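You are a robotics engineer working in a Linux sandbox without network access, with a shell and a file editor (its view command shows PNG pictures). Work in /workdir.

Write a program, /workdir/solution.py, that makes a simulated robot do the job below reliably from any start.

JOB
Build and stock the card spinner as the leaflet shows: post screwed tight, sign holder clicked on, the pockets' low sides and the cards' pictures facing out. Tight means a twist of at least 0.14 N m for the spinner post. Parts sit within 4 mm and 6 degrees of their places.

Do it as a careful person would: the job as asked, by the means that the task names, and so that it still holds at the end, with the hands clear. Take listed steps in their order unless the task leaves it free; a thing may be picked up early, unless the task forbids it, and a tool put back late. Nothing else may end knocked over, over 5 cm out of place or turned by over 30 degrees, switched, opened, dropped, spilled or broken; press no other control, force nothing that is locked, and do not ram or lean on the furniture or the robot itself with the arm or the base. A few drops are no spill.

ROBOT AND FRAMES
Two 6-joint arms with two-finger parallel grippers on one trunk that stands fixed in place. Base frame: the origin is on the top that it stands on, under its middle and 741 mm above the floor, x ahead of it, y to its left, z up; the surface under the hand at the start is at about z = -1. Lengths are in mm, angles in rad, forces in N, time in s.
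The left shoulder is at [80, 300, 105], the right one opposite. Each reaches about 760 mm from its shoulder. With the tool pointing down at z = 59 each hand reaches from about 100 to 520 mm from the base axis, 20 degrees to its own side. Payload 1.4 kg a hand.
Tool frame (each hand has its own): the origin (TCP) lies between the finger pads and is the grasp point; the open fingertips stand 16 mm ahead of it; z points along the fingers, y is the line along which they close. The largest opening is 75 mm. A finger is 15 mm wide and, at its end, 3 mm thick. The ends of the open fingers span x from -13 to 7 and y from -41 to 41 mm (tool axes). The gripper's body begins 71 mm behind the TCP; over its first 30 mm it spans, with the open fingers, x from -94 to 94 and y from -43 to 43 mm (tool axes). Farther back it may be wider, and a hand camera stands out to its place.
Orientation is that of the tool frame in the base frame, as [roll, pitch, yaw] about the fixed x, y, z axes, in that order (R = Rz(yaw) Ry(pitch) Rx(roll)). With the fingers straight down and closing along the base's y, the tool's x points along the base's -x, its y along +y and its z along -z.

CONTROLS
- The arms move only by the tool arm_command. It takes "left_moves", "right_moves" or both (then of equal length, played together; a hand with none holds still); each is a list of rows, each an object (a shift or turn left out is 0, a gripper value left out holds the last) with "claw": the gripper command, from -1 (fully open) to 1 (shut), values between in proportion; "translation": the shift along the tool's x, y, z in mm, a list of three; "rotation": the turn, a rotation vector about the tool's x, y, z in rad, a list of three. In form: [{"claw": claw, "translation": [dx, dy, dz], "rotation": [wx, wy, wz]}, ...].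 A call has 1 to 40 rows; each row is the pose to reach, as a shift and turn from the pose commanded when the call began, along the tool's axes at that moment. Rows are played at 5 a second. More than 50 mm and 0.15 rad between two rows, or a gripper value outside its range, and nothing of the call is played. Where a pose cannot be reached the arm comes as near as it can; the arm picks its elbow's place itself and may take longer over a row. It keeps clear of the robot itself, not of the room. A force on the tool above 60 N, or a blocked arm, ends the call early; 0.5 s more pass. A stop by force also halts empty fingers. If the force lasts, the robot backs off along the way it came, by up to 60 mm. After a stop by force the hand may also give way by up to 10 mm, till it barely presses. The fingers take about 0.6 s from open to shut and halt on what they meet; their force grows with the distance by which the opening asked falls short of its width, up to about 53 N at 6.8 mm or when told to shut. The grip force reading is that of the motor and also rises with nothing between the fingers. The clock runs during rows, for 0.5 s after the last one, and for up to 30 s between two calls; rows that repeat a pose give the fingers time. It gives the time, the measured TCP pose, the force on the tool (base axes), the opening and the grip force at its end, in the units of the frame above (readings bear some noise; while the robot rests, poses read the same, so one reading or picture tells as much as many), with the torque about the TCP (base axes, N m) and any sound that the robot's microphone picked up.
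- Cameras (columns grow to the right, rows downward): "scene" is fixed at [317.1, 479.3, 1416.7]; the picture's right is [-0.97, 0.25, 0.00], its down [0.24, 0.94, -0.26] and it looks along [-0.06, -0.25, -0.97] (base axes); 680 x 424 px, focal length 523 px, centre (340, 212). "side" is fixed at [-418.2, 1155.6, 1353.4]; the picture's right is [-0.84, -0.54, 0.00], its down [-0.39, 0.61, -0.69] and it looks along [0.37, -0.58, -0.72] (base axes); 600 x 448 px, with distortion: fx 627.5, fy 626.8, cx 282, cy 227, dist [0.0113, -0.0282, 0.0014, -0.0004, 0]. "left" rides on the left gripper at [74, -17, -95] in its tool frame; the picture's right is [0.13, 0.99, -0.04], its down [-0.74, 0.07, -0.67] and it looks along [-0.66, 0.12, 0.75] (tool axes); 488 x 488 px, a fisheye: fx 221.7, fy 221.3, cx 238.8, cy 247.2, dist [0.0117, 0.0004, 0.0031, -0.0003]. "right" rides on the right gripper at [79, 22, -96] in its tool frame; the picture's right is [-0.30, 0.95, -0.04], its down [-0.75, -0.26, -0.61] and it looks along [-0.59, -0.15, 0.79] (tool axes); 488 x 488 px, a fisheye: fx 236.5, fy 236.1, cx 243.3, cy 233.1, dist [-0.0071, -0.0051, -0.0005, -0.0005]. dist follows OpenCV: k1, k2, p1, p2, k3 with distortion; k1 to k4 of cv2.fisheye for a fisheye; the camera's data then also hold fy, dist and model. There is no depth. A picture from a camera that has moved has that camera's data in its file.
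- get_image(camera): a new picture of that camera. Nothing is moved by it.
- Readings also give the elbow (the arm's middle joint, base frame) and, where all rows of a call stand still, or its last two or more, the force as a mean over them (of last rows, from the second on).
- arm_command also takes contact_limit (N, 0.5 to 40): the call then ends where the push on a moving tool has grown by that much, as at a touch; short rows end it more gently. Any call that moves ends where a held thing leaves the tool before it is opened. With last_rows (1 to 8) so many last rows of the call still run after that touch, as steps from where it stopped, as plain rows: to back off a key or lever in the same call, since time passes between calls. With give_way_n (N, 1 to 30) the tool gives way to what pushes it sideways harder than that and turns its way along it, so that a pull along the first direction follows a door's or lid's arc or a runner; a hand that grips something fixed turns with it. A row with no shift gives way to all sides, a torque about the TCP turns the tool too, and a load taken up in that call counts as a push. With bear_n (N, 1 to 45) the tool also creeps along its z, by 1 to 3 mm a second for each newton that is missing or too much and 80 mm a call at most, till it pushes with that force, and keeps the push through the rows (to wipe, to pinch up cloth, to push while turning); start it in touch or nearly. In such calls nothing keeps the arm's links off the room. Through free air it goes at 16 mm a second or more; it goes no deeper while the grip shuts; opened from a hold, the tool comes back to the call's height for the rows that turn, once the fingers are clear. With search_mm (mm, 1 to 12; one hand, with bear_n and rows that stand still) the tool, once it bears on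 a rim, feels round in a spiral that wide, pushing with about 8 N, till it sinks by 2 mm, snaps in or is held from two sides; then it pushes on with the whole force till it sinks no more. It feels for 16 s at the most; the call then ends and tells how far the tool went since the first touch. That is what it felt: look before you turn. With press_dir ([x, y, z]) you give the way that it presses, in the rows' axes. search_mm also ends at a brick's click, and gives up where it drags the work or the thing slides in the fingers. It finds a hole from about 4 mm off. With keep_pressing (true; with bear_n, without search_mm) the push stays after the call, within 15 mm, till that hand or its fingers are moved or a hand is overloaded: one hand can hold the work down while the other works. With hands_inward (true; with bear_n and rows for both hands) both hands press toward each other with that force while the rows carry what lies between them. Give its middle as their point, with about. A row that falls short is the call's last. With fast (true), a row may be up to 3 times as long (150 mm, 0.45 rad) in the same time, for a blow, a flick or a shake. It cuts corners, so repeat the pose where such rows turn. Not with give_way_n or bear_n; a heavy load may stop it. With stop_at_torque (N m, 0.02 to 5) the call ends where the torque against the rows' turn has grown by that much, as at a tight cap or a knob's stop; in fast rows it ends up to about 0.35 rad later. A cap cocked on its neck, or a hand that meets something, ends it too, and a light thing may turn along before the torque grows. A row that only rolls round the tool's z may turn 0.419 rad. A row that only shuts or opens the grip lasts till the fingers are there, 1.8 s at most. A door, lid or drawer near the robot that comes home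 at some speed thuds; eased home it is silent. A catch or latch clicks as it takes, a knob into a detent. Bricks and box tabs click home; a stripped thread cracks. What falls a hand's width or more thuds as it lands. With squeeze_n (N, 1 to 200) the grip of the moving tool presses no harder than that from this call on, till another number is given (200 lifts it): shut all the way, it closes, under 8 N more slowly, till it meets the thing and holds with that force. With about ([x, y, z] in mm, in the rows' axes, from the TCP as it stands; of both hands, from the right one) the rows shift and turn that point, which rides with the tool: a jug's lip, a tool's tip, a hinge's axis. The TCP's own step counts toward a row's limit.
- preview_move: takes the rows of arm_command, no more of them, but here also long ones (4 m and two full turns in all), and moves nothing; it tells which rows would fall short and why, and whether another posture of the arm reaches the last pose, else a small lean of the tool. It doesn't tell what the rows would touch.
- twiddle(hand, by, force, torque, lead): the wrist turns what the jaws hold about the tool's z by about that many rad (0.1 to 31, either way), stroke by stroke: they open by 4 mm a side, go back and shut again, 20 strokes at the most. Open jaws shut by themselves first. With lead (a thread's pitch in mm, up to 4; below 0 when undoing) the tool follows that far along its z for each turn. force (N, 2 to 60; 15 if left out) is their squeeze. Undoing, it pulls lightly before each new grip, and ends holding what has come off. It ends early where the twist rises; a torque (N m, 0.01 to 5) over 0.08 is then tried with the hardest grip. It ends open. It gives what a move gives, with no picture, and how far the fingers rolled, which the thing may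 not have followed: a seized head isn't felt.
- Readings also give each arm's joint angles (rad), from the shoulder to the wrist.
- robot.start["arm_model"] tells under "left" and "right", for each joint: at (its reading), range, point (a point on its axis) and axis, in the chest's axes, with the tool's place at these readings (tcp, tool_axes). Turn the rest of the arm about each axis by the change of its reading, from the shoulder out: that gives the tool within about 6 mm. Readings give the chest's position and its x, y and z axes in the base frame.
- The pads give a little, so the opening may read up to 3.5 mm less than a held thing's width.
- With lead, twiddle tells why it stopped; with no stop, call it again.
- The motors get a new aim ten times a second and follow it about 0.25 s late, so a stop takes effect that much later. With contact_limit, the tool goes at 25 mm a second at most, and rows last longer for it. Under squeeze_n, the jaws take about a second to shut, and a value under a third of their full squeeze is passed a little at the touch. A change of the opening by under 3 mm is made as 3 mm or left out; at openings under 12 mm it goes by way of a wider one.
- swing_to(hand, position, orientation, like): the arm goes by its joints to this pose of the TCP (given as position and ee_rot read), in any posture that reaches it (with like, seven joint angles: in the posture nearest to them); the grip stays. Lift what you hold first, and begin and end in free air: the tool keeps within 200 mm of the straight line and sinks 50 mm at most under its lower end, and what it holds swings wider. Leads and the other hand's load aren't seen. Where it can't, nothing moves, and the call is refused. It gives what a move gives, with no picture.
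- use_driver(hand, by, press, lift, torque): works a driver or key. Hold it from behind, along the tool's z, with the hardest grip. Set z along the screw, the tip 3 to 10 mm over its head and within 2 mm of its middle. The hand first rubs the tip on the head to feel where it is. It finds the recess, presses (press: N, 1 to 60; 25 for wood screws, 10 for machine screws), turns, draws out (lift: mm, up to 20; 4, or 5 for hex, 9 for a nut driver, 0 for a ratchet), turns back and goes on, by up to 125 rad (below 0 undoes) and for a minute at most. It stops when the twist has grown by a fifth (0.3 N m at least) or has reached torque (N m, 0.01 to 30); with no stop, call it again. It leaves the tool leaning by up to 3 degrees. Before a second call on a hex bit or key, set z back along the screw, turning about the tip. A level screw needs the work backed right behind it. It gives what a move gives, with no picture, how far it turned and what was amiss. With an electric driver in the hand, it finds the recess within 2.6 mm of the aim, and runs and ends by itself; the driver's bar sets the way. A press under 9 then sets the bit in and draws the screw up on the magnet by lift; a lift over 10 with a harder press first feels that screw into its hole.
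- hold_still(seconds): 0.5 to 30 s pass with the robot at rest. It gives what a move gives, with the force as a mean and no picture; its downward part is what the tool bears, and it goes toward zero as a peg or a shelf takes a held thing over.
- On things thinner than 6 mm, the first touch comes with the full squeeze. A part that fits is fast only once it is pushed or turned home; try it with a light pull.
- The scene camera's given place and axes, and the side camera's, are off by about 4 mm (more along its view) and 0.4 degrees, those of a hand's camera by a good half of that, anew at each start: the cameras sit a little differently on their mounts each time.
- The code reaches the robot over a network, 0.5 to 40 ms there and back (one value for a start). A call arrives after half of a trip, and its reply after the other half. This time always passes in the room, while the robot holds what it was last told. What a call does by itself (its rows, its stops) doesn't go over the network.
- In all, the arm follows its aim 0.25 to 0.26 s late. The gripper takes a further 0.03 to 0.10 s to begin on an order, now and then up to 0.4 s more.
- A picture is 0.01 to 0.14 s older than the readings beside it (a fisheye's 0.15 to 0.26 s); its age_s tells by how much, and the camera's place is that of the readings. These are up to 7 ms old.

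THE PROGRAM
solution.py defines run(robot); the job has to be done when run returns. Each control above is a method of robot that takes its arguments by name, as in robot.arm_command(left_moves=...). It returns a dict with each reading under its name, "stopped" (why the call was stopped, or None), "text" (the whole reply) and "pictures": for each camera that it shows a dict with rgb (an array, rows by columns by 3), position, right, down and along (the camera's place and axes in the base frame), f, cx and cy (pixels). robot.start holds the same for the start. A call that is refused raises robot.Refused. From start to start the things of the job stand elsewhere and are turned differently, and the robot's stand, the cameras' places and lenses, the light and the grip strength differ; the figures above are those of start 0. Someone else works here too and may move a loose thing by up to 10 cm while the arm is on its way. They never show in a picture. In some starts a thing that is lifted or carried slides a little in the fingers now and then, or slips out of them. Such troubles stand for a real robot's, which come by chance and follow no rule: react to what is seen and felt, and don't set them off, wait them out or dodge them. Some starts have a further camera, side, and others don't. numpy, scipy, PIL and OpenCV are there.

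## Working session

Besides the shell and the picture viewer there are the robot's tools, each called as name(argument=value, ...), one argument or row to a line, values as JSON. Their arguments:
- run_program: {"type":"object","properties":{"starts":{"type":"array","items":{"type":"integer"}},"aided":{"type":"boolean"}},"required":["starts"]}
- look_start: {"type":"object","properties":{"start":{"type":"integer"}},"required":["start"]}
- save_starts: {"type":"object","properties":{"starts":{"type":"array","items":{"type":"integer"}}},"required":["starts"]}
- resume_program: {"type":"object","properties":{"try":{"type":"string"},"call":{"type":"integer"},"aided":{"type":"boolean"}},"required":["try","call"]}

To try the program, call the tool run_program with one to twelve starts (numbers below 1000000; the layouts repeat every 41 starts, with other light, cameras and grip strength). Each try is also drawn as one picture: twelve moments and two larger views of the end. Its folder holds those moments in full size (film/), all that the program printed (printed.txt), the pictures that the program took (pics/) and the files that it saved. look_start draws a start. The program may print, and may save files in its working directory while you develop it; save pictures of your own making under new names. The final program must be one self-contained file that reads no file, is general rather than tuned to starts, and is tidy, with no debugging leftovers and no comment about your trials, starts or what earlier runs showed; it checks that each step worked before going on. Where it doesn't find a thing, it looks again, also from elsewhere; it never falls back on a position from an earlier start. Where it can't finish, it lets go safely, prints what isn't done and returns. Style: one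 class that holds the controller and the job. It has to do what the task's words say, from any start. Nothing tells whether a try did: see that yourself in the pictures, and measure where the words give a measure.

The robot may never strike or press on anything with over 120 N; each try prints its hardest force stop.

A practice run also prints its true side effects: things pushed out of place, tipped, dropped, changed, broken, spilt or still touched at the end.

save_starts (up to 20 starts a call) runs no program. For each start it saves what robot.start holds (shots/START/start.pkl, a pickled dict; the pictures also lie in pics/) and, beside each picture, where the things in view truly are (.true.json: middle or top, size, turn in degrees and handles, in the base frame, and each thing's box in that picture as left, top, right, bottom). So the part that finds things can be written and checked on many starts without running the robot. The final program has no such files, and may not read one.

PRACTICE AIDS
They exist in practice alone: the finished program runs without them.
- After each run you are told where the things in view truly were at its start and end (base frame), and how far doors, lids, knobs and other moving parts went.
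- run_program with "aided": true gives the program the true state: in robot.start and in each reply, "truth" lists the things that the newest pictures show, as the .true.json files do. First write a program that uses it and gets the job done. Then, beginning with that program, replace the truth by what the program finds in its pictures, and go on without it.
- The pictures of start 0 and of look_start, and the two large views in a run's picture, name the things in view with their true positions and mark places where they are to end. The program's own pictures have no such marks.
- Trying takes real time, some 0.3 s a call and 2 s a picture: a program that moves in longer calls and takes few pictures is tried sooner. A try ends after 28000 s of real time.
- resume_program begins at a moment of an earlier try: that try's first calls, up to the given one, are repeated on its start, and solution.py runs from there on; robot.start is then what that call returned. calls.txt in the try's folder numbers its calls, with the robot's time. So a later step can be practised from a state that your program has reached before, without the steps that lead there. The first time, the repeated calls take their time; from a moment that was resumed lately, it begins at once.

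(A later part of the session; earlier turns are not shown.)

```bash
cd /workdir && sed -n '/world turntable/,$p' runs/016_start0/trace.txt | grep -v 'world \(card\|pocket\)\|^route\|follow<\|^spinner\|foot \[[0-9]*\] share\|glide<lower' | cut -c1-170 | tr -s ' '
```

```text
 world turntable [300.5 472.1 3.7] 28 err [ 0.5 -2.9 -4.4] yaw -0 tilt 0.0/0
 world foot [377.7 173.7 -4.3] 0 err [-1.3 -4.3 -3.6] tilt 0.0/0
 world rack [331. -59.5 -5.8] 0 
 world post [330.9 311.8 4.3] 0 err [-0.1 -3.2 -3.7] tilt 0.0/0
 world holder [278.5 328.1 5.3] 0 err [-0.5 -2.9 -2.1] tilt 0.0/0
 world bearing [222.3 326.5 4.5] 0 err [-0.7 -2.5 -3.5] tilt 0.0/0
 world sign [395.3 322.8 4.9] -4 err [-0.7 -4.2 -3.5] yaw -0 tilt 0.0/0
STATE survey 110
PLAN bearing 0.56 left
 moved [ 0.18 1.02 -0.14 0. 0. 0. ] 319 err [-1.1 -3.2 -3.7] tilt 0.0/0
fit 20 bearing [116] share [0.74] 71 d [ 0.2 0.3 -0.1 0. 0. 0. ] err [-0.5 -2.1 -3.6] tilt 0.0/0
 settle [-1. -0.1 -1.4] bias [0. 0. 0.]
 118 l glide<take_hold 4 [222.3 329.7 28. ] lag [0.3 1.4 0.7] F [1 0 0] Tz 0.02 gap 55.0 0.1 t 200.3
 settle [-0.4 -1.6 -0.8] [-0.5 -0.7 -0.4] [-0.2 0.5 -0.5] bias [-0.7 -2.1 -1.1]
 122 l move_fingers<take_hold 4 [222.1 326.9 23.9] lag [0.8 1. 1.7] F [-1 1 3] Tz -0.02 gap 37.0 37.0 t 206.2
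 123 l glide<pick 6 [220.8 326.2 39.6] lag [-0.5 -0. -2.5] F [0 0 0] Tz 0.0 gap 37.0 36.9 t 207.9
 moved [-0.4 -0.67 0.25 -0. 0. 0. ] 513 err [-1.5 -3.9 -3.5] tilt 0.0/0
fit 23 bearing [126, 128] share [0.6] 125 d [-1.6 1.1 1. -0. -0.2 -0. ] err [-1.1 -2.4 -7.4] tilt 0.2/1
 settle [ 0.6 -0.5 -2.2] [-2. -0. -0.4] [ 0.4 -0.3 2.1] [-0. -0. 0.4] bias [-0.5 -0.7 -1. ]
 moved [-0.03 0.01 0.14 -0. 0. 0. ] 508 err [-1.6 -3.9 -3.3] tilt 0.0/0
fit 26 bearing [134, 136] share [0.61] 125 d [ 0. 0.2 0.3 -0. -0. -0. ] err [-0.8 -2.2 -7.5] tilt 0.1/1
 sunk [-0.02 -0.25 60.09] aim 58.29
 sunk [-0. -0.31 48.8 ] aim 48.09
 sunk [-0.28 1.34 37.23] aim 36.8
 sunk [-0.42 1.29 25.42] aim 25.23
 sunk [-0.44 1.59 13.79] aim 13.42
 sunk [-0.42 1.44 3.18] aim 1.79
 sunk [-0.58 1.38 -1.21] aim -3
 144 l move_fingers<let_go 4 [378.7 174.3 34.6] lag [0.3 2. 1.5] F [1 1 1] Tz 0.0 gap 55.0 0.1 t 235.0
 145 l glide<let_go 5 [377.5 174.3 50.6] lag [-1.1 1.3 -4.4] F [0 0 0] Tz 0.01 gap 55.0 0.1 t 236.5
PLAN turntable 0.2 left
 moved [-1.59 -0.97 -0.44 -0. 0. 0. ] 346 
fit 27 turntable [157] share [0.6] 351 d [-0.9 -0.6 1.7 0. 0. 0. ] err [-0.1 -3.9 -2.7] yaw -0 tilt 0.0/0
 settle [-0.3 -0.1 1.5] bias [0. 0. 0.]
 159 l glide<take_hold 5 [297.4 474.6 45.7] lag [-1.1 0.9 -0.6] F [-1 1 2] Tz -0.04 gap 55.0 0.1 t 260.5
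 settle [ 1.1 -2.1 -1.1] [-0.1 -0. 0.6] bias [ 1.1 -2.1 -1.1]
 162 l move_fingers<take_hold 4 [299.6 472.8 41.6] lag [-0.1 1.2 0.5] F [0 0 2] Tz -0.03 gap 36.0 52.4 t 264.7
 163 l glide<pick 7 [298.2 470.5 58.8] lag [-1.6 -1.2 -7.1] F [ 0 1 -8] Tz -0.06 gap 36.0 53.5 t 266.6
 moved [ 0.14 -0.38 -0.02 0. 0. -0. ] 311 err [-3. -5.2 -3.8] tilt 0.0/0
fit 30 turntable [167, 169] share [0.61] 639 d [-0. 0.1 -1. -0.5 -0.3 -0.2] err [-0.3 -3.9 -5.4] yaw 0 tilt 1.0/0
 settle [ 4. -0.9 1.6] [-0.9 2.2 -1. ] [0.8 0.5 3.7] [1. 0.3 1.2] [-0.7 0.2 -1.2] [-0.5 0.1 -0.3] bias [3.7 1.4 3.3]
 moved [ 0.07 -0.01 -0.03 -0. 0. -0. ] 307 err [-2.9 -5.2 -3.8] tilt 0.0/0
fit 33 turntable [178, 180] share [0.61] 648 d [-0.2 0.3 0.2 -0.1 0.1 0. ] err [ 0.4 -4.8 -5.2] yaw -0 tilt 1.0/0
 settle [ 0.2 -0.4 1.3] [ 0.1 -0.4 -1.5] [-0.2 -0.1 -1.5] [ 0.2 -0.4 0.3] bias [3.8 0.6 2.5]
 moved [ 0.06 -0.03 -0.04 -0. 0. -0. ] 306 err [-2.9 -5.3 -3.9] tilt 0.0/0
fit 36 turntable [186, 188] share [0.61] 643 d [ 0. -0.4 -0.1 0. 0. -0. ] err [-0. -4.5 -5.4] yaw 0 tilt 1.1/1
 settle [-0.1 -0.2 0.3] bias [3.8 0.6 2.5]
 sunk [ 0.56 -0.14 47.99] aim 48.24
 sunk [-0.66 -0.81 40.85] aim 35.99
 sunk [-0.96 -1.29 28.03] aim 28.85
 sunk [-1.28 -1.21 16.52] aim 16.03
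 sunk [-0.61 -1. 6.24] aim 4.52
 sunk [-0.77 -1.03 -1.35] aim -3
 196 l move_fingers<let_go 4 [377.8 172.2 60. ] lag [-1.6 -0.5 -0.5] F [ 0 -1 0] Tz 0.0 gap 54.0 0.0 t 317.0
 197 l glide<let_go 6 [378.8 172.7 90.1] lag [-0.5 0.1 -5.4] F [0 0 0] Tz -0.01 gap 54.0 0.1 t 318.7
STATE turntable 207
```

```bash
cd /workdir; ls; wc -l src/* exp/*; cat build.sh; cat src/q_job.py; cat exp/e4.py
```

```text
__pycache__
build.sh
dev
exp
pics
runs
shots
solution.py
src
start0
  286 src/a_geom.py
  182 src/b_shape.py
  197 src/c_fit.py
   81 src/d_parts.py
  189 src/n_ctrl.py
  250 src/o_plan.py
   47 src/p_hand.py
  124 src/q_job.py
   58 src/y_dev.py
    1 exp/blob.py
   11 exp/e1.py
    2 exp/e2.py
   10 exp/e3.py
   11 exp/e4.py
   13 exp/e5.py
 1462 total
#!/bin/bash
# build.sh experiment.py [run state] -> dev build ; build.sh -> final build
cd /workdir
if [ -n "$2" ]; then python3 dev/embed.py $2 $3; else echo > exp/blob.py; fi
if [ -n "$1" ]; then cat src/[a-w]_*.py src/y_dev.py exp/blob.py "$1" > solution.py; else cat src/[a-x]_*.py | grep -v '#D$' > solution.py; fi
python3 -m py_compile solution.py

    # ------------------------------------------------------------------------ handling a part

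    def stack(self, thing):
        """A thing and all that sits on it."""
        return [thing] + [each for other in self.things if other.on is thing for each in self.stack(other)]

    def refit_spinner(self, views):
        """Measures where the spinner stands and how its turntable is turned."""
        parts, turning = self.stack(self.foot), self.turntable.on is self.foot
        base = self.turntable if turning else self.foot
        shape = joined([(part.kind.shape, inverse(base.pose) @ part.pose) for part in parts])
        found = [fit(views, shape, base.pose @ turn(2, angle * DEG), [2, 2, 0.5, 0, 0, 0.05 * turning, 0],
                     self.bodies(*parts)) for angle in ((0, -10, 10, -20, 20, -31, 31) if turning else (0,))]
        plog('spinner', np.array([f.share for f in found]))  #D
        found = max(found, key=lambda each: each.share)
        plog('   moved', difference(found.pose, base.pose) * [1, 1, 1, 57, 57, 57], found.count, dev_err(base.kind, found.pose))  #D
        self.relocate(self.foot, shift(*difference(found.pose, base.pose)[:3]) @ self.foot.pose)
        self.relocate(base, found.pose)

    def refit(self, thing, views):
        """Measures a standing thing afresh; tells whether it is still there."""
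        flat, leaning = len(thing.kind.yaws) > 1, thing.kind.name == "card"
        found = self.measure(thing, views, [1.2, 1.2, 0.5, 0, 0.03 * leaning, 0.015 * flat, 0])
        if found.share > 0.25:
            self.relocate(thing, found.pose)
        return found.share > 0.25

    def take_hold(self, hand, thing, grip):
        """Grips a thing, after a last look at it."""
        arm, kind = self.arms[hand], thing.kind
        above = self.way_out(hand, kind, thing.pose, grip, [thing])[1]
        if not self.travel(hand, self.motors(hand, above), kind.opening):
            raise RuntimeError(f"there is no way to the {kind.name}")
        above = inverse(thing.pose) @ above
        if not self.refit(thing, [self.look(hand)]):
            raise RuntimeError(f"the {kind.name} is no longer where it was")
        self.settle(hand, thing.pose @ above, PAD * UP, 1.5)
        self.glide(hand, [shift(z=4) @ thing.pose @ grip])
        self.settle(hand, thing.pose @ grip, PAD * UP, 0.7)
        self.move_fingers(hand, 0, kind.squeeze)
        if not kind.thickness - 4 < arm.gap < kind.thickness + 2.5 or arm.gap < 0.3:
            raise RuntimeError(f"the fingers missed the {kind.name}")
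        slip = to_vector(inverse(self.tool(hand)) @ thing.pose @ grip)
        arm.held, arm.in_hand = thing, to_pose(slip * [1, 0, 1, 0, 1, 0]) @ inverse(grip)

    def pick(self, hand, thing, grip):
        """Grips a thing and lifts it free."""
        self.take_hold(hand, thing, grip)
        thing.on = None
        self.glide(hand, [shift(z=thing.kind.rise) @ thing.pose @ grip], 30)

    def sight_in(self, hand, target, watching):
        """Measures the pose of a held thing against its target, by one or both cameras."""
        arm = self.arms[hand]
        thing, views = arm.held, [self.look(each) for each in (hand, OTHER[hand])[:1 + watching]]
        thing.pose = self.tool(hand) @ arm.in_hand
        self.refit_spinner(views)
        for view in views:
            seen = self.measure(target, [view], [0.8, 0.8, 0.8, 0, 0, 0, 0])
            view.pose = shift(*difference(target.pose, seen.pose)[:3]) @ view.pose
        turning = 0.03 * (thing is self.turntable)
        found = self.measure(thing, views, [1.5, 0.8, 1.5, 0.006, 0.025, 0.006 + turning, 0],
                             pivot=self.tool(hand) @ shift(z=PAD))
        thing.pose, arm.in_hand = found.pose, inverse(self.tool(hand)) @ found.pose
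        return found

    def sunk(self, hand, goal):
        """Where a held thing is, seen from its goal."""
        return (inverse(goal) @ self.tool(hand) @ self.arms[hand].in_hand)[:3, 3]

    def lower(self, hand, goal, depth, entry):
        """Lowers a held thing into its seat, wiggling it where it sticks; tells if it got there."""
        grip, height, stuck = inverse(self.arms[hand].in_hand), depth + 5, 0
        while stuck < 3:
            aim = max(height - 12, -3)
            tool = goal @ shift(z=aim) @ grip
            ring = rim(0.9 * stuck + 0.6, 0, 6)[:, :3] if stuck else []
            self.glide(hand, [shift(*offset) @ tool for offset in ring] + [tool], 20)
            before, height = height, self.sunk(hand, goal)[2]
            plog('    sunk', self.sunk(hand, goal), 'aim', aim)  #D
            if aim == -3 and height < 1.8:
                return True
            stuck = stuck + 1 if before - height < 7.5 else 0
        return False

    def let_go(self, hand, touching=()):
        """Opens the fingers and draws them clear of the thing that they held."""
        arm = self.arms[hand]
        thing, grip = arm.held, inverse(arm.in_hand)
        self.move_fingers(hand, thing.kind.opening)
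        arm.held = None
        self.glide(hand, [self.way_out(hand, thing.kind, thing.pose, grip, [thing, *touching])[1]])

    def bring(self, thing, target, seats, depth):
        """Takes a thing into one of its seats on a target, and keeps hold of it."""
        plan = self.plan(thing, [target.pose @ seat for seat in seats], depth + HOVER + 4, [target])
        plog('PLAN', thing.kind.name, plan.cost, getattr(plan, 'hand', ''))  #D
        hand, arm, seat = plan.hand, self.arms[plan.hand], seats[plan.goal]
        grip = inverse(thing.pose) @ plan.start @ plan.grip
        seat = seat @ inverse(plan.start) @ thing.pose
        above = seat @ shift(z=depth + HOVER)
        arm.reserved = list(np.linspace(*(self.motors(hand, pose @ grip)
                                          for pose in (thing.pose, target.pose @ above)), 5))
        mouth = apply(target.pose @ seat, [(x, y, depth + 3) for x, y in ((0, 0), (0, -12), (0, 12))])
        watching = self.view_of(OTHER[hand], mouth, 200, self.bodies(thing) + [(thing.kind.shape, target.pose @ above)],
                                [(target.pose @ above @ grip @ arm.mount)[:3, 3]], 0.5)
        arm.reserved = []
        if watching:
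            self.refit_spinner(watching)
        self.pick(hand, thing, grip)
        if not self.travel(hand, self.motors(hand, shift(z=4) @ target.pose @ above @ inverse(arm.in_hand))):
            raise RuntimeError(f"there is no way for the {thing.kind.name}")
        for _ in range(3):
            for _ in range(3):
                found = self.sight_in(hand, target, len(watching))
                if norm(self.sunk(hand, target.pose @ above)[:2]) < 0.5:
                    break
                self.settle(hand, target.pose @ above @ inverse(arm.in_hand), arm.in_hand[:3, 3])
            if self.lower(hand, target.pose @ seat, depth, None):
                break
            self.glide(hand, [target.pose @ above @ inverse(arm.in_hand)])
        thing.pose, thing.on = target.pose @ seat, target
        return hand
def tr(name):
    return [(t['centre'], t['yaw'], t['tilt']) for t in DEV.truth or [] if t['name'] == TRUE_NAMES[name]]
def experiment(job):
    job.survey(); dev_world(job); dev_state(job, 'survey'); z = job.size
    seats = lambda h: [shift(z=z * h) @ turn(2, a * DEG) for a in range(0, 360, 15)]
    for thing, h in ((job.bearing, COLLAR), (job.turntable, COLLAR + BEARING)):
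        hand = job.bring(thing, job.foot, seats(h), z * (STUD - h))
        job.let_go(hand, job.stack(job.foot)); [job.look(h) for h in HANDS]
        for h in (hand, OTHER[hand]): job.park(h)
    job.view_of('left', np.array([[300, 420, 10.]]), 130, height=.3); job.park('left')
    dev_state(job, 'turntable')
```

```bash
cd /workdir; cat src/n_ctrl.py src/p_hand.py src/d_parts.py
```

```text
# ---------------------------------------------------------------------------- the robot and its job

OPEN, HOVER = 75.0, 6.0
REST = np.array([0.0, -0.35, 0.1, 1.3, 0.0, 0.0])
PARKED = np.array([0.0, -0.55, -0.05, 1.4, 0.0, 0.0])
OTHER = {"left": "right", "right": "left"}
MIRROR = {"left": np.ones(6), "right": np.array([-1.0, 1, 1, 1, -1, -1])}
# High postures of the left arm, between the arms' roots, from which it overlooks the top.
OVERLOOKS = np.array([(-0.6, -0.1, 0.2, 1.4, 0.6, 1.2), (-0.7, 0.1, -0.4, 1.3, -0.2, 1.5),
                      (-0.4, -0.3, 0.4, 0.8, -0.3, 0.6), (0.0, -0.4, 0.3, 1.4, -0.6, -0.6),
                      (0.0, -0.5, 0.2, 1.4, -0.5, -1.1), (-0.4, -0.2, 0.1, 1.3, -0.4, -1.1),
                      (-0.5, 0.2, -0.6, 1.4, -0.2, -1.1), (-0.3, -0.1, 0.1, 1.4, 0.8, -1.5),
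                      (-0.4, -0.2, 0.2, 1.4, 0.7, -0.9), REST])


class SpinnerJob:
    """Drives the arms, keeps track of the parts, and builds the spinner."""

    def __init__(self, robot):
        self.robot = robot
        self.arms = {hand: SimpleNamespace(error=arm_error(hand, np.zeros(15)), swing=None, held=None,
                                           bias=np.zeros(3), reserved=[], space=[None])
                     for hand in HANDS}
        self.size, self.floor, self.things = 0.94, -5.0, []
        self.kinds, self.rng = kit(self.size), np.random.default_rng(0)
        self.note(robot.start)
        for arm in self.arms.values():
            arm.aim, arm.sent = arm.joints, arm.read

    # ------------------------------------------------------------------------ moving

    def note(self, reply):
        """Takes over a reply's readings."""
        self.reply = reply
        for hand, arm in self.arms.items():
            arm.read = shift(*reply[hand + "_position"])
            arm.read[:3, :3] = Rotation.from_euler("xyz", reply[hand + "_ee_rot"]).as_matrix()
            arm.joints, arm.gap = solve(hand, arm.read), reply[hand + "_finger_gap"]
            swing = arm.joints[0]
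            arm.swing = np.clip(swing if arm.swing is None else arm.swing,
                                swing - FIRST_JOINT_PLAY, swing + FIRST_JOINT_PLAY)

    def sag(self, hand, joints):
        held = self.arms[hand].held
        return sag(hand, joints, held.kind.mass if held else 0.0)

    def bent(self, hand):
        """The joint angles with the play and sag that the motors do not see."""
        arm = self.arms[hand]
        return np.r_[arm.swing, arm.joints[1:]] + self.sag(hand, arm.joints)

    def tool(self, hand):
        """Where the tool truly is."""
        return true_pose(hand, self.bent(hand), self.arms[hand].error)

    def motors(self, hand, tool):
        """The motor angles at which the tool truly has a pose."""
        error = self.arms[hand].error
        joints = solve(hand, inverse(error.root) @ tool)
        return joints if np.isnan(joints[0]) else joints - error.joints - self.sag(hand, joints)

    def play(self, hand, aims, gap=None, press=None, **options):
        """Commands a series of motor angles; tells whether the arm followed to the end.

        The soft joints are aimed so far beyond them that they bear what is held, or press down."""
        arm, poses = self.arms[hand], []
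        force = -press * UP if press is not None else 9.81 * arm.held.kind.mass * UP if arm.held else 0 * UP
        for aim in aims:
            beyond = torques(hand, aim, force, apply(forward(hand, aim), PAD * UP)) / STIFFNESS
            poses.append(forward(hand, np.clip(aim + beyond, JOINT_LOW, JOINT_HIGH)))
        claw = {} if gap is None else {"claw": float(1 - 2 * gap / OPEN)}
        for first in range(0, len(aims), 40):
            vectors = [to_vector(inverse(arm.sent) @ pose).tolist() for pose in poses[first:first + 40]]
            rows = [{"translation": vector[:3], "rotation": vector[3:], **claw} for vector in vectors]
            self.note(self.robot.arm_command(**{hand + "_moves": rows}, **options))
            arm.aim, arm.sent = aims[first + len(rows) - 1], poses[first + len(rows) - 1]
            dev_call(self, hand, len(rows))  #D
            if self.reply["stopped"] or "out of reach" in self.reply["text"]:
                self.aim_afresh(hand)
                return False
        return True

    def aim_afresh(self, hand):
        """Makes the present pose the commanded one, from which later rows count."""
        arm = self.arms[hand]
        arm.aim = np.clip(arm.joints, JOINT_LOW, JOINT_HIGH)
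        arm.sent = forward(hand, arm.aim)
        angles = Rotation.from_matrix(arm.sent[:3, :3]).as_euler("xyz")
        self.note(self.robot.swing_to(hand=hand, position=arm.sent[:3, 3].tolist(),
                                      orientation=angles.tolist()))
        dev_call(self, hand, 0)  #D

    def follow(self, hand, postures, pace=1.0, **options):
        """Moves by the joints through postures, easing in and out."""
        aims, start = [], self.arms[hand].aim
        for goal in postures:
            poses = [forward(hand, joints) for joints in np.linspace(start, goal, 9)]
            steps = np.array([difference(*pair) for pair in zip(poses, poses[1:])])
            rows = 8 * max(norm(steps[:, :3]).max() / 45, norm(steps[:, 3:]).max() / 0.135) / pace
            aims += [start + (goal - start) * part for part in eased(rows)]
            start = goal
        return self.play(hand, aims, **options)

    def glide(self, hand, tools, speed=50.0, **options):
        """Moves the tool along straight lines through poses."""
        arm, aims = self.arms[hand], []
        start = forward(hand, arm.aim)
        for tool in tools:
            joints = self.motors(hand, shift(*arm.bias) @ tool)
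            if joint_room(joints) < -0.1:
                raise RuntimeError("a pose is out of reach")
            way = difference(forward(hand, joints), start)
            rows = max(5 * norm(way[:3]) / speed, norm(way[3:]) / 0.1)
            aims += [solve(hand, nudged(start, way * part)) for part in eased(rows)]
            start = nudged(start, way)
        return self.play(hand, aims, **options)

    def settle(self, hand, tool, point, tolerance=0.5, stroke=4.0):
        """Brings a point of the tool's frame to its place. Each try comes from above, so that the
        joints' friction leaves the same miss, and the next one allows for it."""
        for attempt in range(7):
            miss = apply(tool, point) - apply(self.tool(hand), point)
            if attempt: DEV.miss.append(miss.round(1))  #D
            if attempt:
                if norm(miss * [1, 1, 0.4]) < tolerance:
                    break
                self.arms[hand].bias += miss * (1.0 if attempt == 1 else 0.7)
            self.glide(hand, [shift(z=stroke) @ tool, tool], 30)
        plog('   settle', *DEV.miss, 'bias', self.arms[hand].bias.round(1)); DEV.miss = []  #D

    def move_fingers(self, hand, gap, squeeze=200):
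        self.play(hand, [self.arms[hand].aim] * 4, gap, press=0, squeeze_n=squeeze)

    # ------------------------------------------------------------------------ looking

    def look(self, hand):
        """A view through a hand's camera, once the arm has come to rest."""
        before = self.tool(hand)  #D
        self.note(self.robot.hold_still(seconds=0.5))
        DEV.log.append(('look', hand, self.arms[hand].aim.copy(), self.arms[hand].joints.copy(), {k: v for k, v in self.reply.items() if k not in ('pictures', 'truth')}, difference(self.tool(hand), before)))  #D
        picture = self.robot.get_image(camera=hand)["pictures"][hand]
        view = SimpleNamespace(hand=hand, rgb=np.array(picture["rgb"]), lens=lens_of(picture),
                               mount=inverse(self.arms[hand].read) @ camera_pose(picture),
                               joints=self.bent(hand),
                               stance={each: (self.bent(each), self.arms[each].gap) for each in HANDS})
        dev_view(self, view)  #D
        return self.situate(prepare(view))

    def situate(self, view):
        """Works out where a view was taken from, and where the arms were."""
        arm = self.arms[view.hand]
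        arm.mount = nudged(view.mount, arm.error.mount)
        view.pose = true_pose(view.hand, view.joints, arm.error) @ arm.mount
        pads = itertools.product((-20, -15, -10), view.stance[view.hand][1] * np.array([-0.5, 0.5]),
                                 (-25, -30, -35, -40))
        view.finger_pixels = project(view.lens, apply(inverse(arm.mount), list(pads)))
        view.robot = []
        for hand, (joints, gap) in view.stance.items():
            error = self.arms[hand].error
            view.robot += arm_bodies(hand, joints + error.joints, gap, error.root)
        return view

    def calibrate(self, views):
        """Finds the arms' errors from views, and the places of the room that these show."""
        matches = match_views(views)
        errors = calibrate(views, matches)
        for hand in HANDS:
            self.arms[hand].error = errors[hand]
            plog(hand, errors[hand].joints / DEG, errors[hand].root[:3, 3], errors[hand].mount[:3], len(matches[0]))  #D
        for view in views:
            self.situate(view)
        return point_cloud(views, matches)

    def overlook(self):
        """Raises both hands and takes views of the whole top."""
        for hand, arm in self.arms.items():
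            raised = solve(hand, nudged(arm.read, np.r_[0, 0, 45, -0.14 * chain(hand, arm.joints)[1][1]]))
            self.follow(hand, [np.minimum(raised, JOINT_HIGH), np.r_[arm.joints[0], REST[1:]]], gap=OPEN)
        for hand in HANDS:
            self.follow(hand, [REST])
            self.aim_afresh(hand)
        views = []
        for hand in HANDS:
            for posture in OVERLOOKS:
                self.follow(hand, [posture * MIRROR[hand]])
                views.append(self.look(hand))
        return views

    # ------------------------------------------------------------------------ planning a move

    def strain(self, hand, tool, gap, touching):
        """How near a tool pose brings an arm to the end of its reach, or to other things."""
        joints = self.motors(hand, tool)
        room = joint_room(joints)
        clearance = self.clearance(hand, joints, gap, touching=touching) if room > 0.03 else 0
        if clearance < 2:
            return np.inf
        stretch = norm(chain(hand, joints)[0][3] - ARM_ROOT[hand])
        return (3 * max(0, 1 - clearance / 16) ** 2 + max(0, 1 - room / 0.2) ** 2
                + max(0, stretch - 400) / 100 + 0.3 * joints[4] ** 2)

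    def way_out(self, hand, kind, pose, grip, touching=()):
        """The strain and the pose at which the open fingers are clear above a thing."""
        tool = pose @ grip
        height = kind.shape.corners[:, 2].max() - apply(grip, PAD * UP)[2] + 22
        poses = [shift(z=height) @ tool, tool @ shift(z=height / tool[2, 2])]
        return min(((self.strain(hand, each, kind.opening, touching), each) for each in poses),
                   key=lambda option: option[0])

    def awkwardness(self, hand, kind, pose, grip, rise, touching):
        """The greatest strain in gripping a thing at a pose, lifting it there and leaving it."""
        worst = 0
        for height in (rise, 0):
            worst = max(worst, self.strain(hand, shift(z=height) @ pose @ grip, kind.opening, touching))
            if worst == np.inf:
                return worst
        return max(worst, self.way_out(hand, kind, pose, grip, touching)[0])

    def plan(self, thing, goals, rise, touching, hands=HANDS):
        """The least awkward hand, grip and goal for taking a thing to one of its goal poses."""
        kind, best = thing.kind, SimpleNamespace(cost=np.inf)
        for grip, hand in itertools.product(sorted(kind.grips, key=lambda grip: grip[2, 2]), hands):
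            cost = 2.5 * (1 + grip[2, 2]) + (apply(grip, PAD * UP)[1] / 30) ** 2
            if cost >= best.cost:
                continue
            starts = [thing.pose @ turn(2, angle) for angle in kind.alike]
            taking = [self.awkwardness(hand, kind, pose, grip, kind.rise, [thing]) for pose in starts]
            if cost + min(taking) >= best.cost:
                continue
            setting = [self.awkwardness(hand, kind, pose, grip, rise, [thing, *touching]) for pose in goals]
            if cost + min(taking) + min(setting) < best.cost:
                best = SimpleNamespace(cost=cost + min(taking) + min(setting), hand=hand, grip=grip,
                                       start=starts[np.argmin(taking)], goal=int(np.argmin(setting)))
        return best


# ---------------------------------------------------------------------------- the parts

# The kit's measures at size 1; its true size is found from the turntable. Each part's frame lies
# in the middle of its underside. The low side of a pocket and the picture of a card face along x.
COLLAR, SPINDLE, STUD = 20.0, 72.0, 85.0
BEARING, DISC, HUB = 10.0, 15.5, 38.0
SLOT_CIRCLE, SLOT_STEP = 78.1, 72 * DEG
POST_SHOULDER, POST = 107.5, 115.5
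HOLDER = 29.2
TAB, POCKET_FLOOR, LOW_WALL, HIGH_WALL = 11.0, 3.3, 33.0, 63.0
CARD = 119.5
RACK, RACK_PLACES, CARD_ROW = 17.0, 46.6 * np.arange(-2, 3), -113.3


def kit(size):
    """The kinds of parts: their shapes, and by what colour, section and turns they are found."""
    slots = [moved(turn(2, i * SLOT_STEP) @ shift(SLOT_CIRCLE), frame((-5.2, 5.2), (-21, 21), DISC))
             for i in range(5)]
    ovals = [moved(shift(x, 0, 42) @ np.diag([1, 37, 21, 1]) @ turn(1, np.pi / 2), rim(1, 0, 60))
             for x in (-1.7, 1.7)]
    rack = box((-116.5, 116.5), (-171.3, 61.7), (0, RACK))
    shapes = {
        "foot": shape_of([drum(65.2, 0, 8.2), drum(23.3, 13.7, COLLAR, 19.1), drum(6.7, COLLAR, SPINDLE),
                          drum(2.3, SPINDLE, STUD), hull(drum(64, 8, 13.5, 23).corners)]),
        "bearing": shape_of([drum(19.1, 0, BEARING)], [rim(7.6, BEARING - 1)]),
        "turntable": shape_of([drum(100.4, 0, DISC), drum(18.6, DISC, HUB - 0.4)],
                              slots + [rim(6.8, HUB - 0.4)]),
        "post": shape_of([drum(11.3, 0, 3), drum(11.3, 3, 7, 7.5), drum(7.5, 7, POST_SHOULDER),
                          drum(5.8, POST_SHOULDER, POST)]),
        "holder": shape_of([drum(13.3, 0, 25), drum(13.3, 25, HOLDER, 12)], [rim(4.5, HOLDER - 1.5)]),
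        "sign": shape_of([hull(np.vstack(ovals)[::2, :3], ovals), drum(4, 0, 24)]),
        "pocket": shape_of([box((-6.3, -3.1), (-48.3, 48.3), (0, HIGH_WALL)),
                            box((-3.1, 6.3), (-48.3, 48.3), (0, LOW_WALL)),
                            box((-3.3, 3.3), (-19, 19), (-TAB, 0))]),
        "card": shape_of([box((-1.5, 1.5), (-43.7, 43.7), (0, CARD))]),
        "rack": shape_of([rack]),
        "full rack": shape_of([rack] + [box((x - 5, x + 5), (-48.3, 48.3), (RACK, RACK + HIGH_WALL))
                                        for x in RACK_PLACES]
                              + [hull(box((x - 2, x + 2), (CARD_ROW - 44, CARD_ROW + 44),
                                          (RACK, RACK + CARD)).corners) for x in RACK_PLACES]),
    }
    any_way, one_way, two_ways = np.arange(-90, 90, 6) * DEG, [0.0], [0.0, np.pi]
    # The colour, the section that has it, the yaws of that section, the turns that leave the
    # section alike, and the mass (kg).
    traits = {
        "foot": ("white", [drum(62, 5, 9)], one_way, one_way, 0.8),
        "bearing": ("steel", [drum(17, 8, 10)], one_way, one_way, 0.05),
        "turntable": ("pink", [drum(17, 28, 32)], one_way, np.arange(4) * SLOT_STEP / 4, 0.6),
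        "post": ("brass", [drum(6, 73, 77)], one_way, one_way, 0.12),
        "holder": ("pink", [drum(12, 16, 20)], one_way, one_way, 0.01),
        "sign": ("white", [box((-1, 1), (-32, 32), (40, 44))], any_way, one_way, 0.01),
        "pocket": ("teal", [box((-4, 4), (-46, 46), (23, 27))], any_way, two_ways, 0.04),
        "card": ("white", [box((-1, 1), (-41, 41), (88, 92))], any_way, one_way, 0.01),
        "rack": (None, [rack], any_way, one_way, 0.5),
        "full rack": ("teal", [box((x - 3, x + 3), (-46, 46), (62, 66)) for x in RACK_PLACES],
                      any_way, two_ways, 0.8),
    }
    kinds = {name: SimpleNamespace(name=name, shape=scaled(shapes[name], size), colour=colour,
                                   section=scaled(shape_of(section), size), yaws=yaws, turns=turns,
                                   mass=mass * size ** 3)
             for name, (colour, section, yaws, turns, mass) in traits.items()}
    # Where the pads may go, how thick the part is there, the turns that leave it alike for the
    # fingers, their squeeze (N), and how far it rises till it is free.
    all_ways = np.arange(0, 360, 15) * DEG
    holds = {
        "bearing": ([(0, 0, 11 / size)], 38.2, all_ways, 40, 20),
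        "turntable": ([(0, 0, 29)], 37.2, all_ways, 200, 25),
        "post": ([(0, 0, 70), (0, 0, 88)], 15.0, all_ways, 200, 30),
        "holder": ([(0, 0, 19)], 26.6, all_ways, 200, 25),
        "sign": ([(0, 0, 46)], 3.4, two_ways, 30, 25),
        "pocket": ([(-4.7, y, 49) for y in (0, -17, 17, -34, 34)], 3.2, one_way, 40, 25),
        "card": ([(0, y, CARD - 24) for y in (0, -24, 24)], 3.0, one_way, 25, 25),
    }
    for name, (pads, thickness, alike, squeeze, rise) in holds.items():
        grips = [hand_pose(size * np.array(pad), yaw * DEG, pitch * DEG) @ shift(z=-PAD) for pad in pads
                 for yaw in ((90, -90) if alike is one_way else (90,)) for pitch in range(-40, 65, 8)]
        vars(kinds[name]).update(grips=grips, thickness=size * thickness, alike=alike, squeeze=squeeze,
                                 opening=size * thickness + 17, rise=rise)
    return kinds
```

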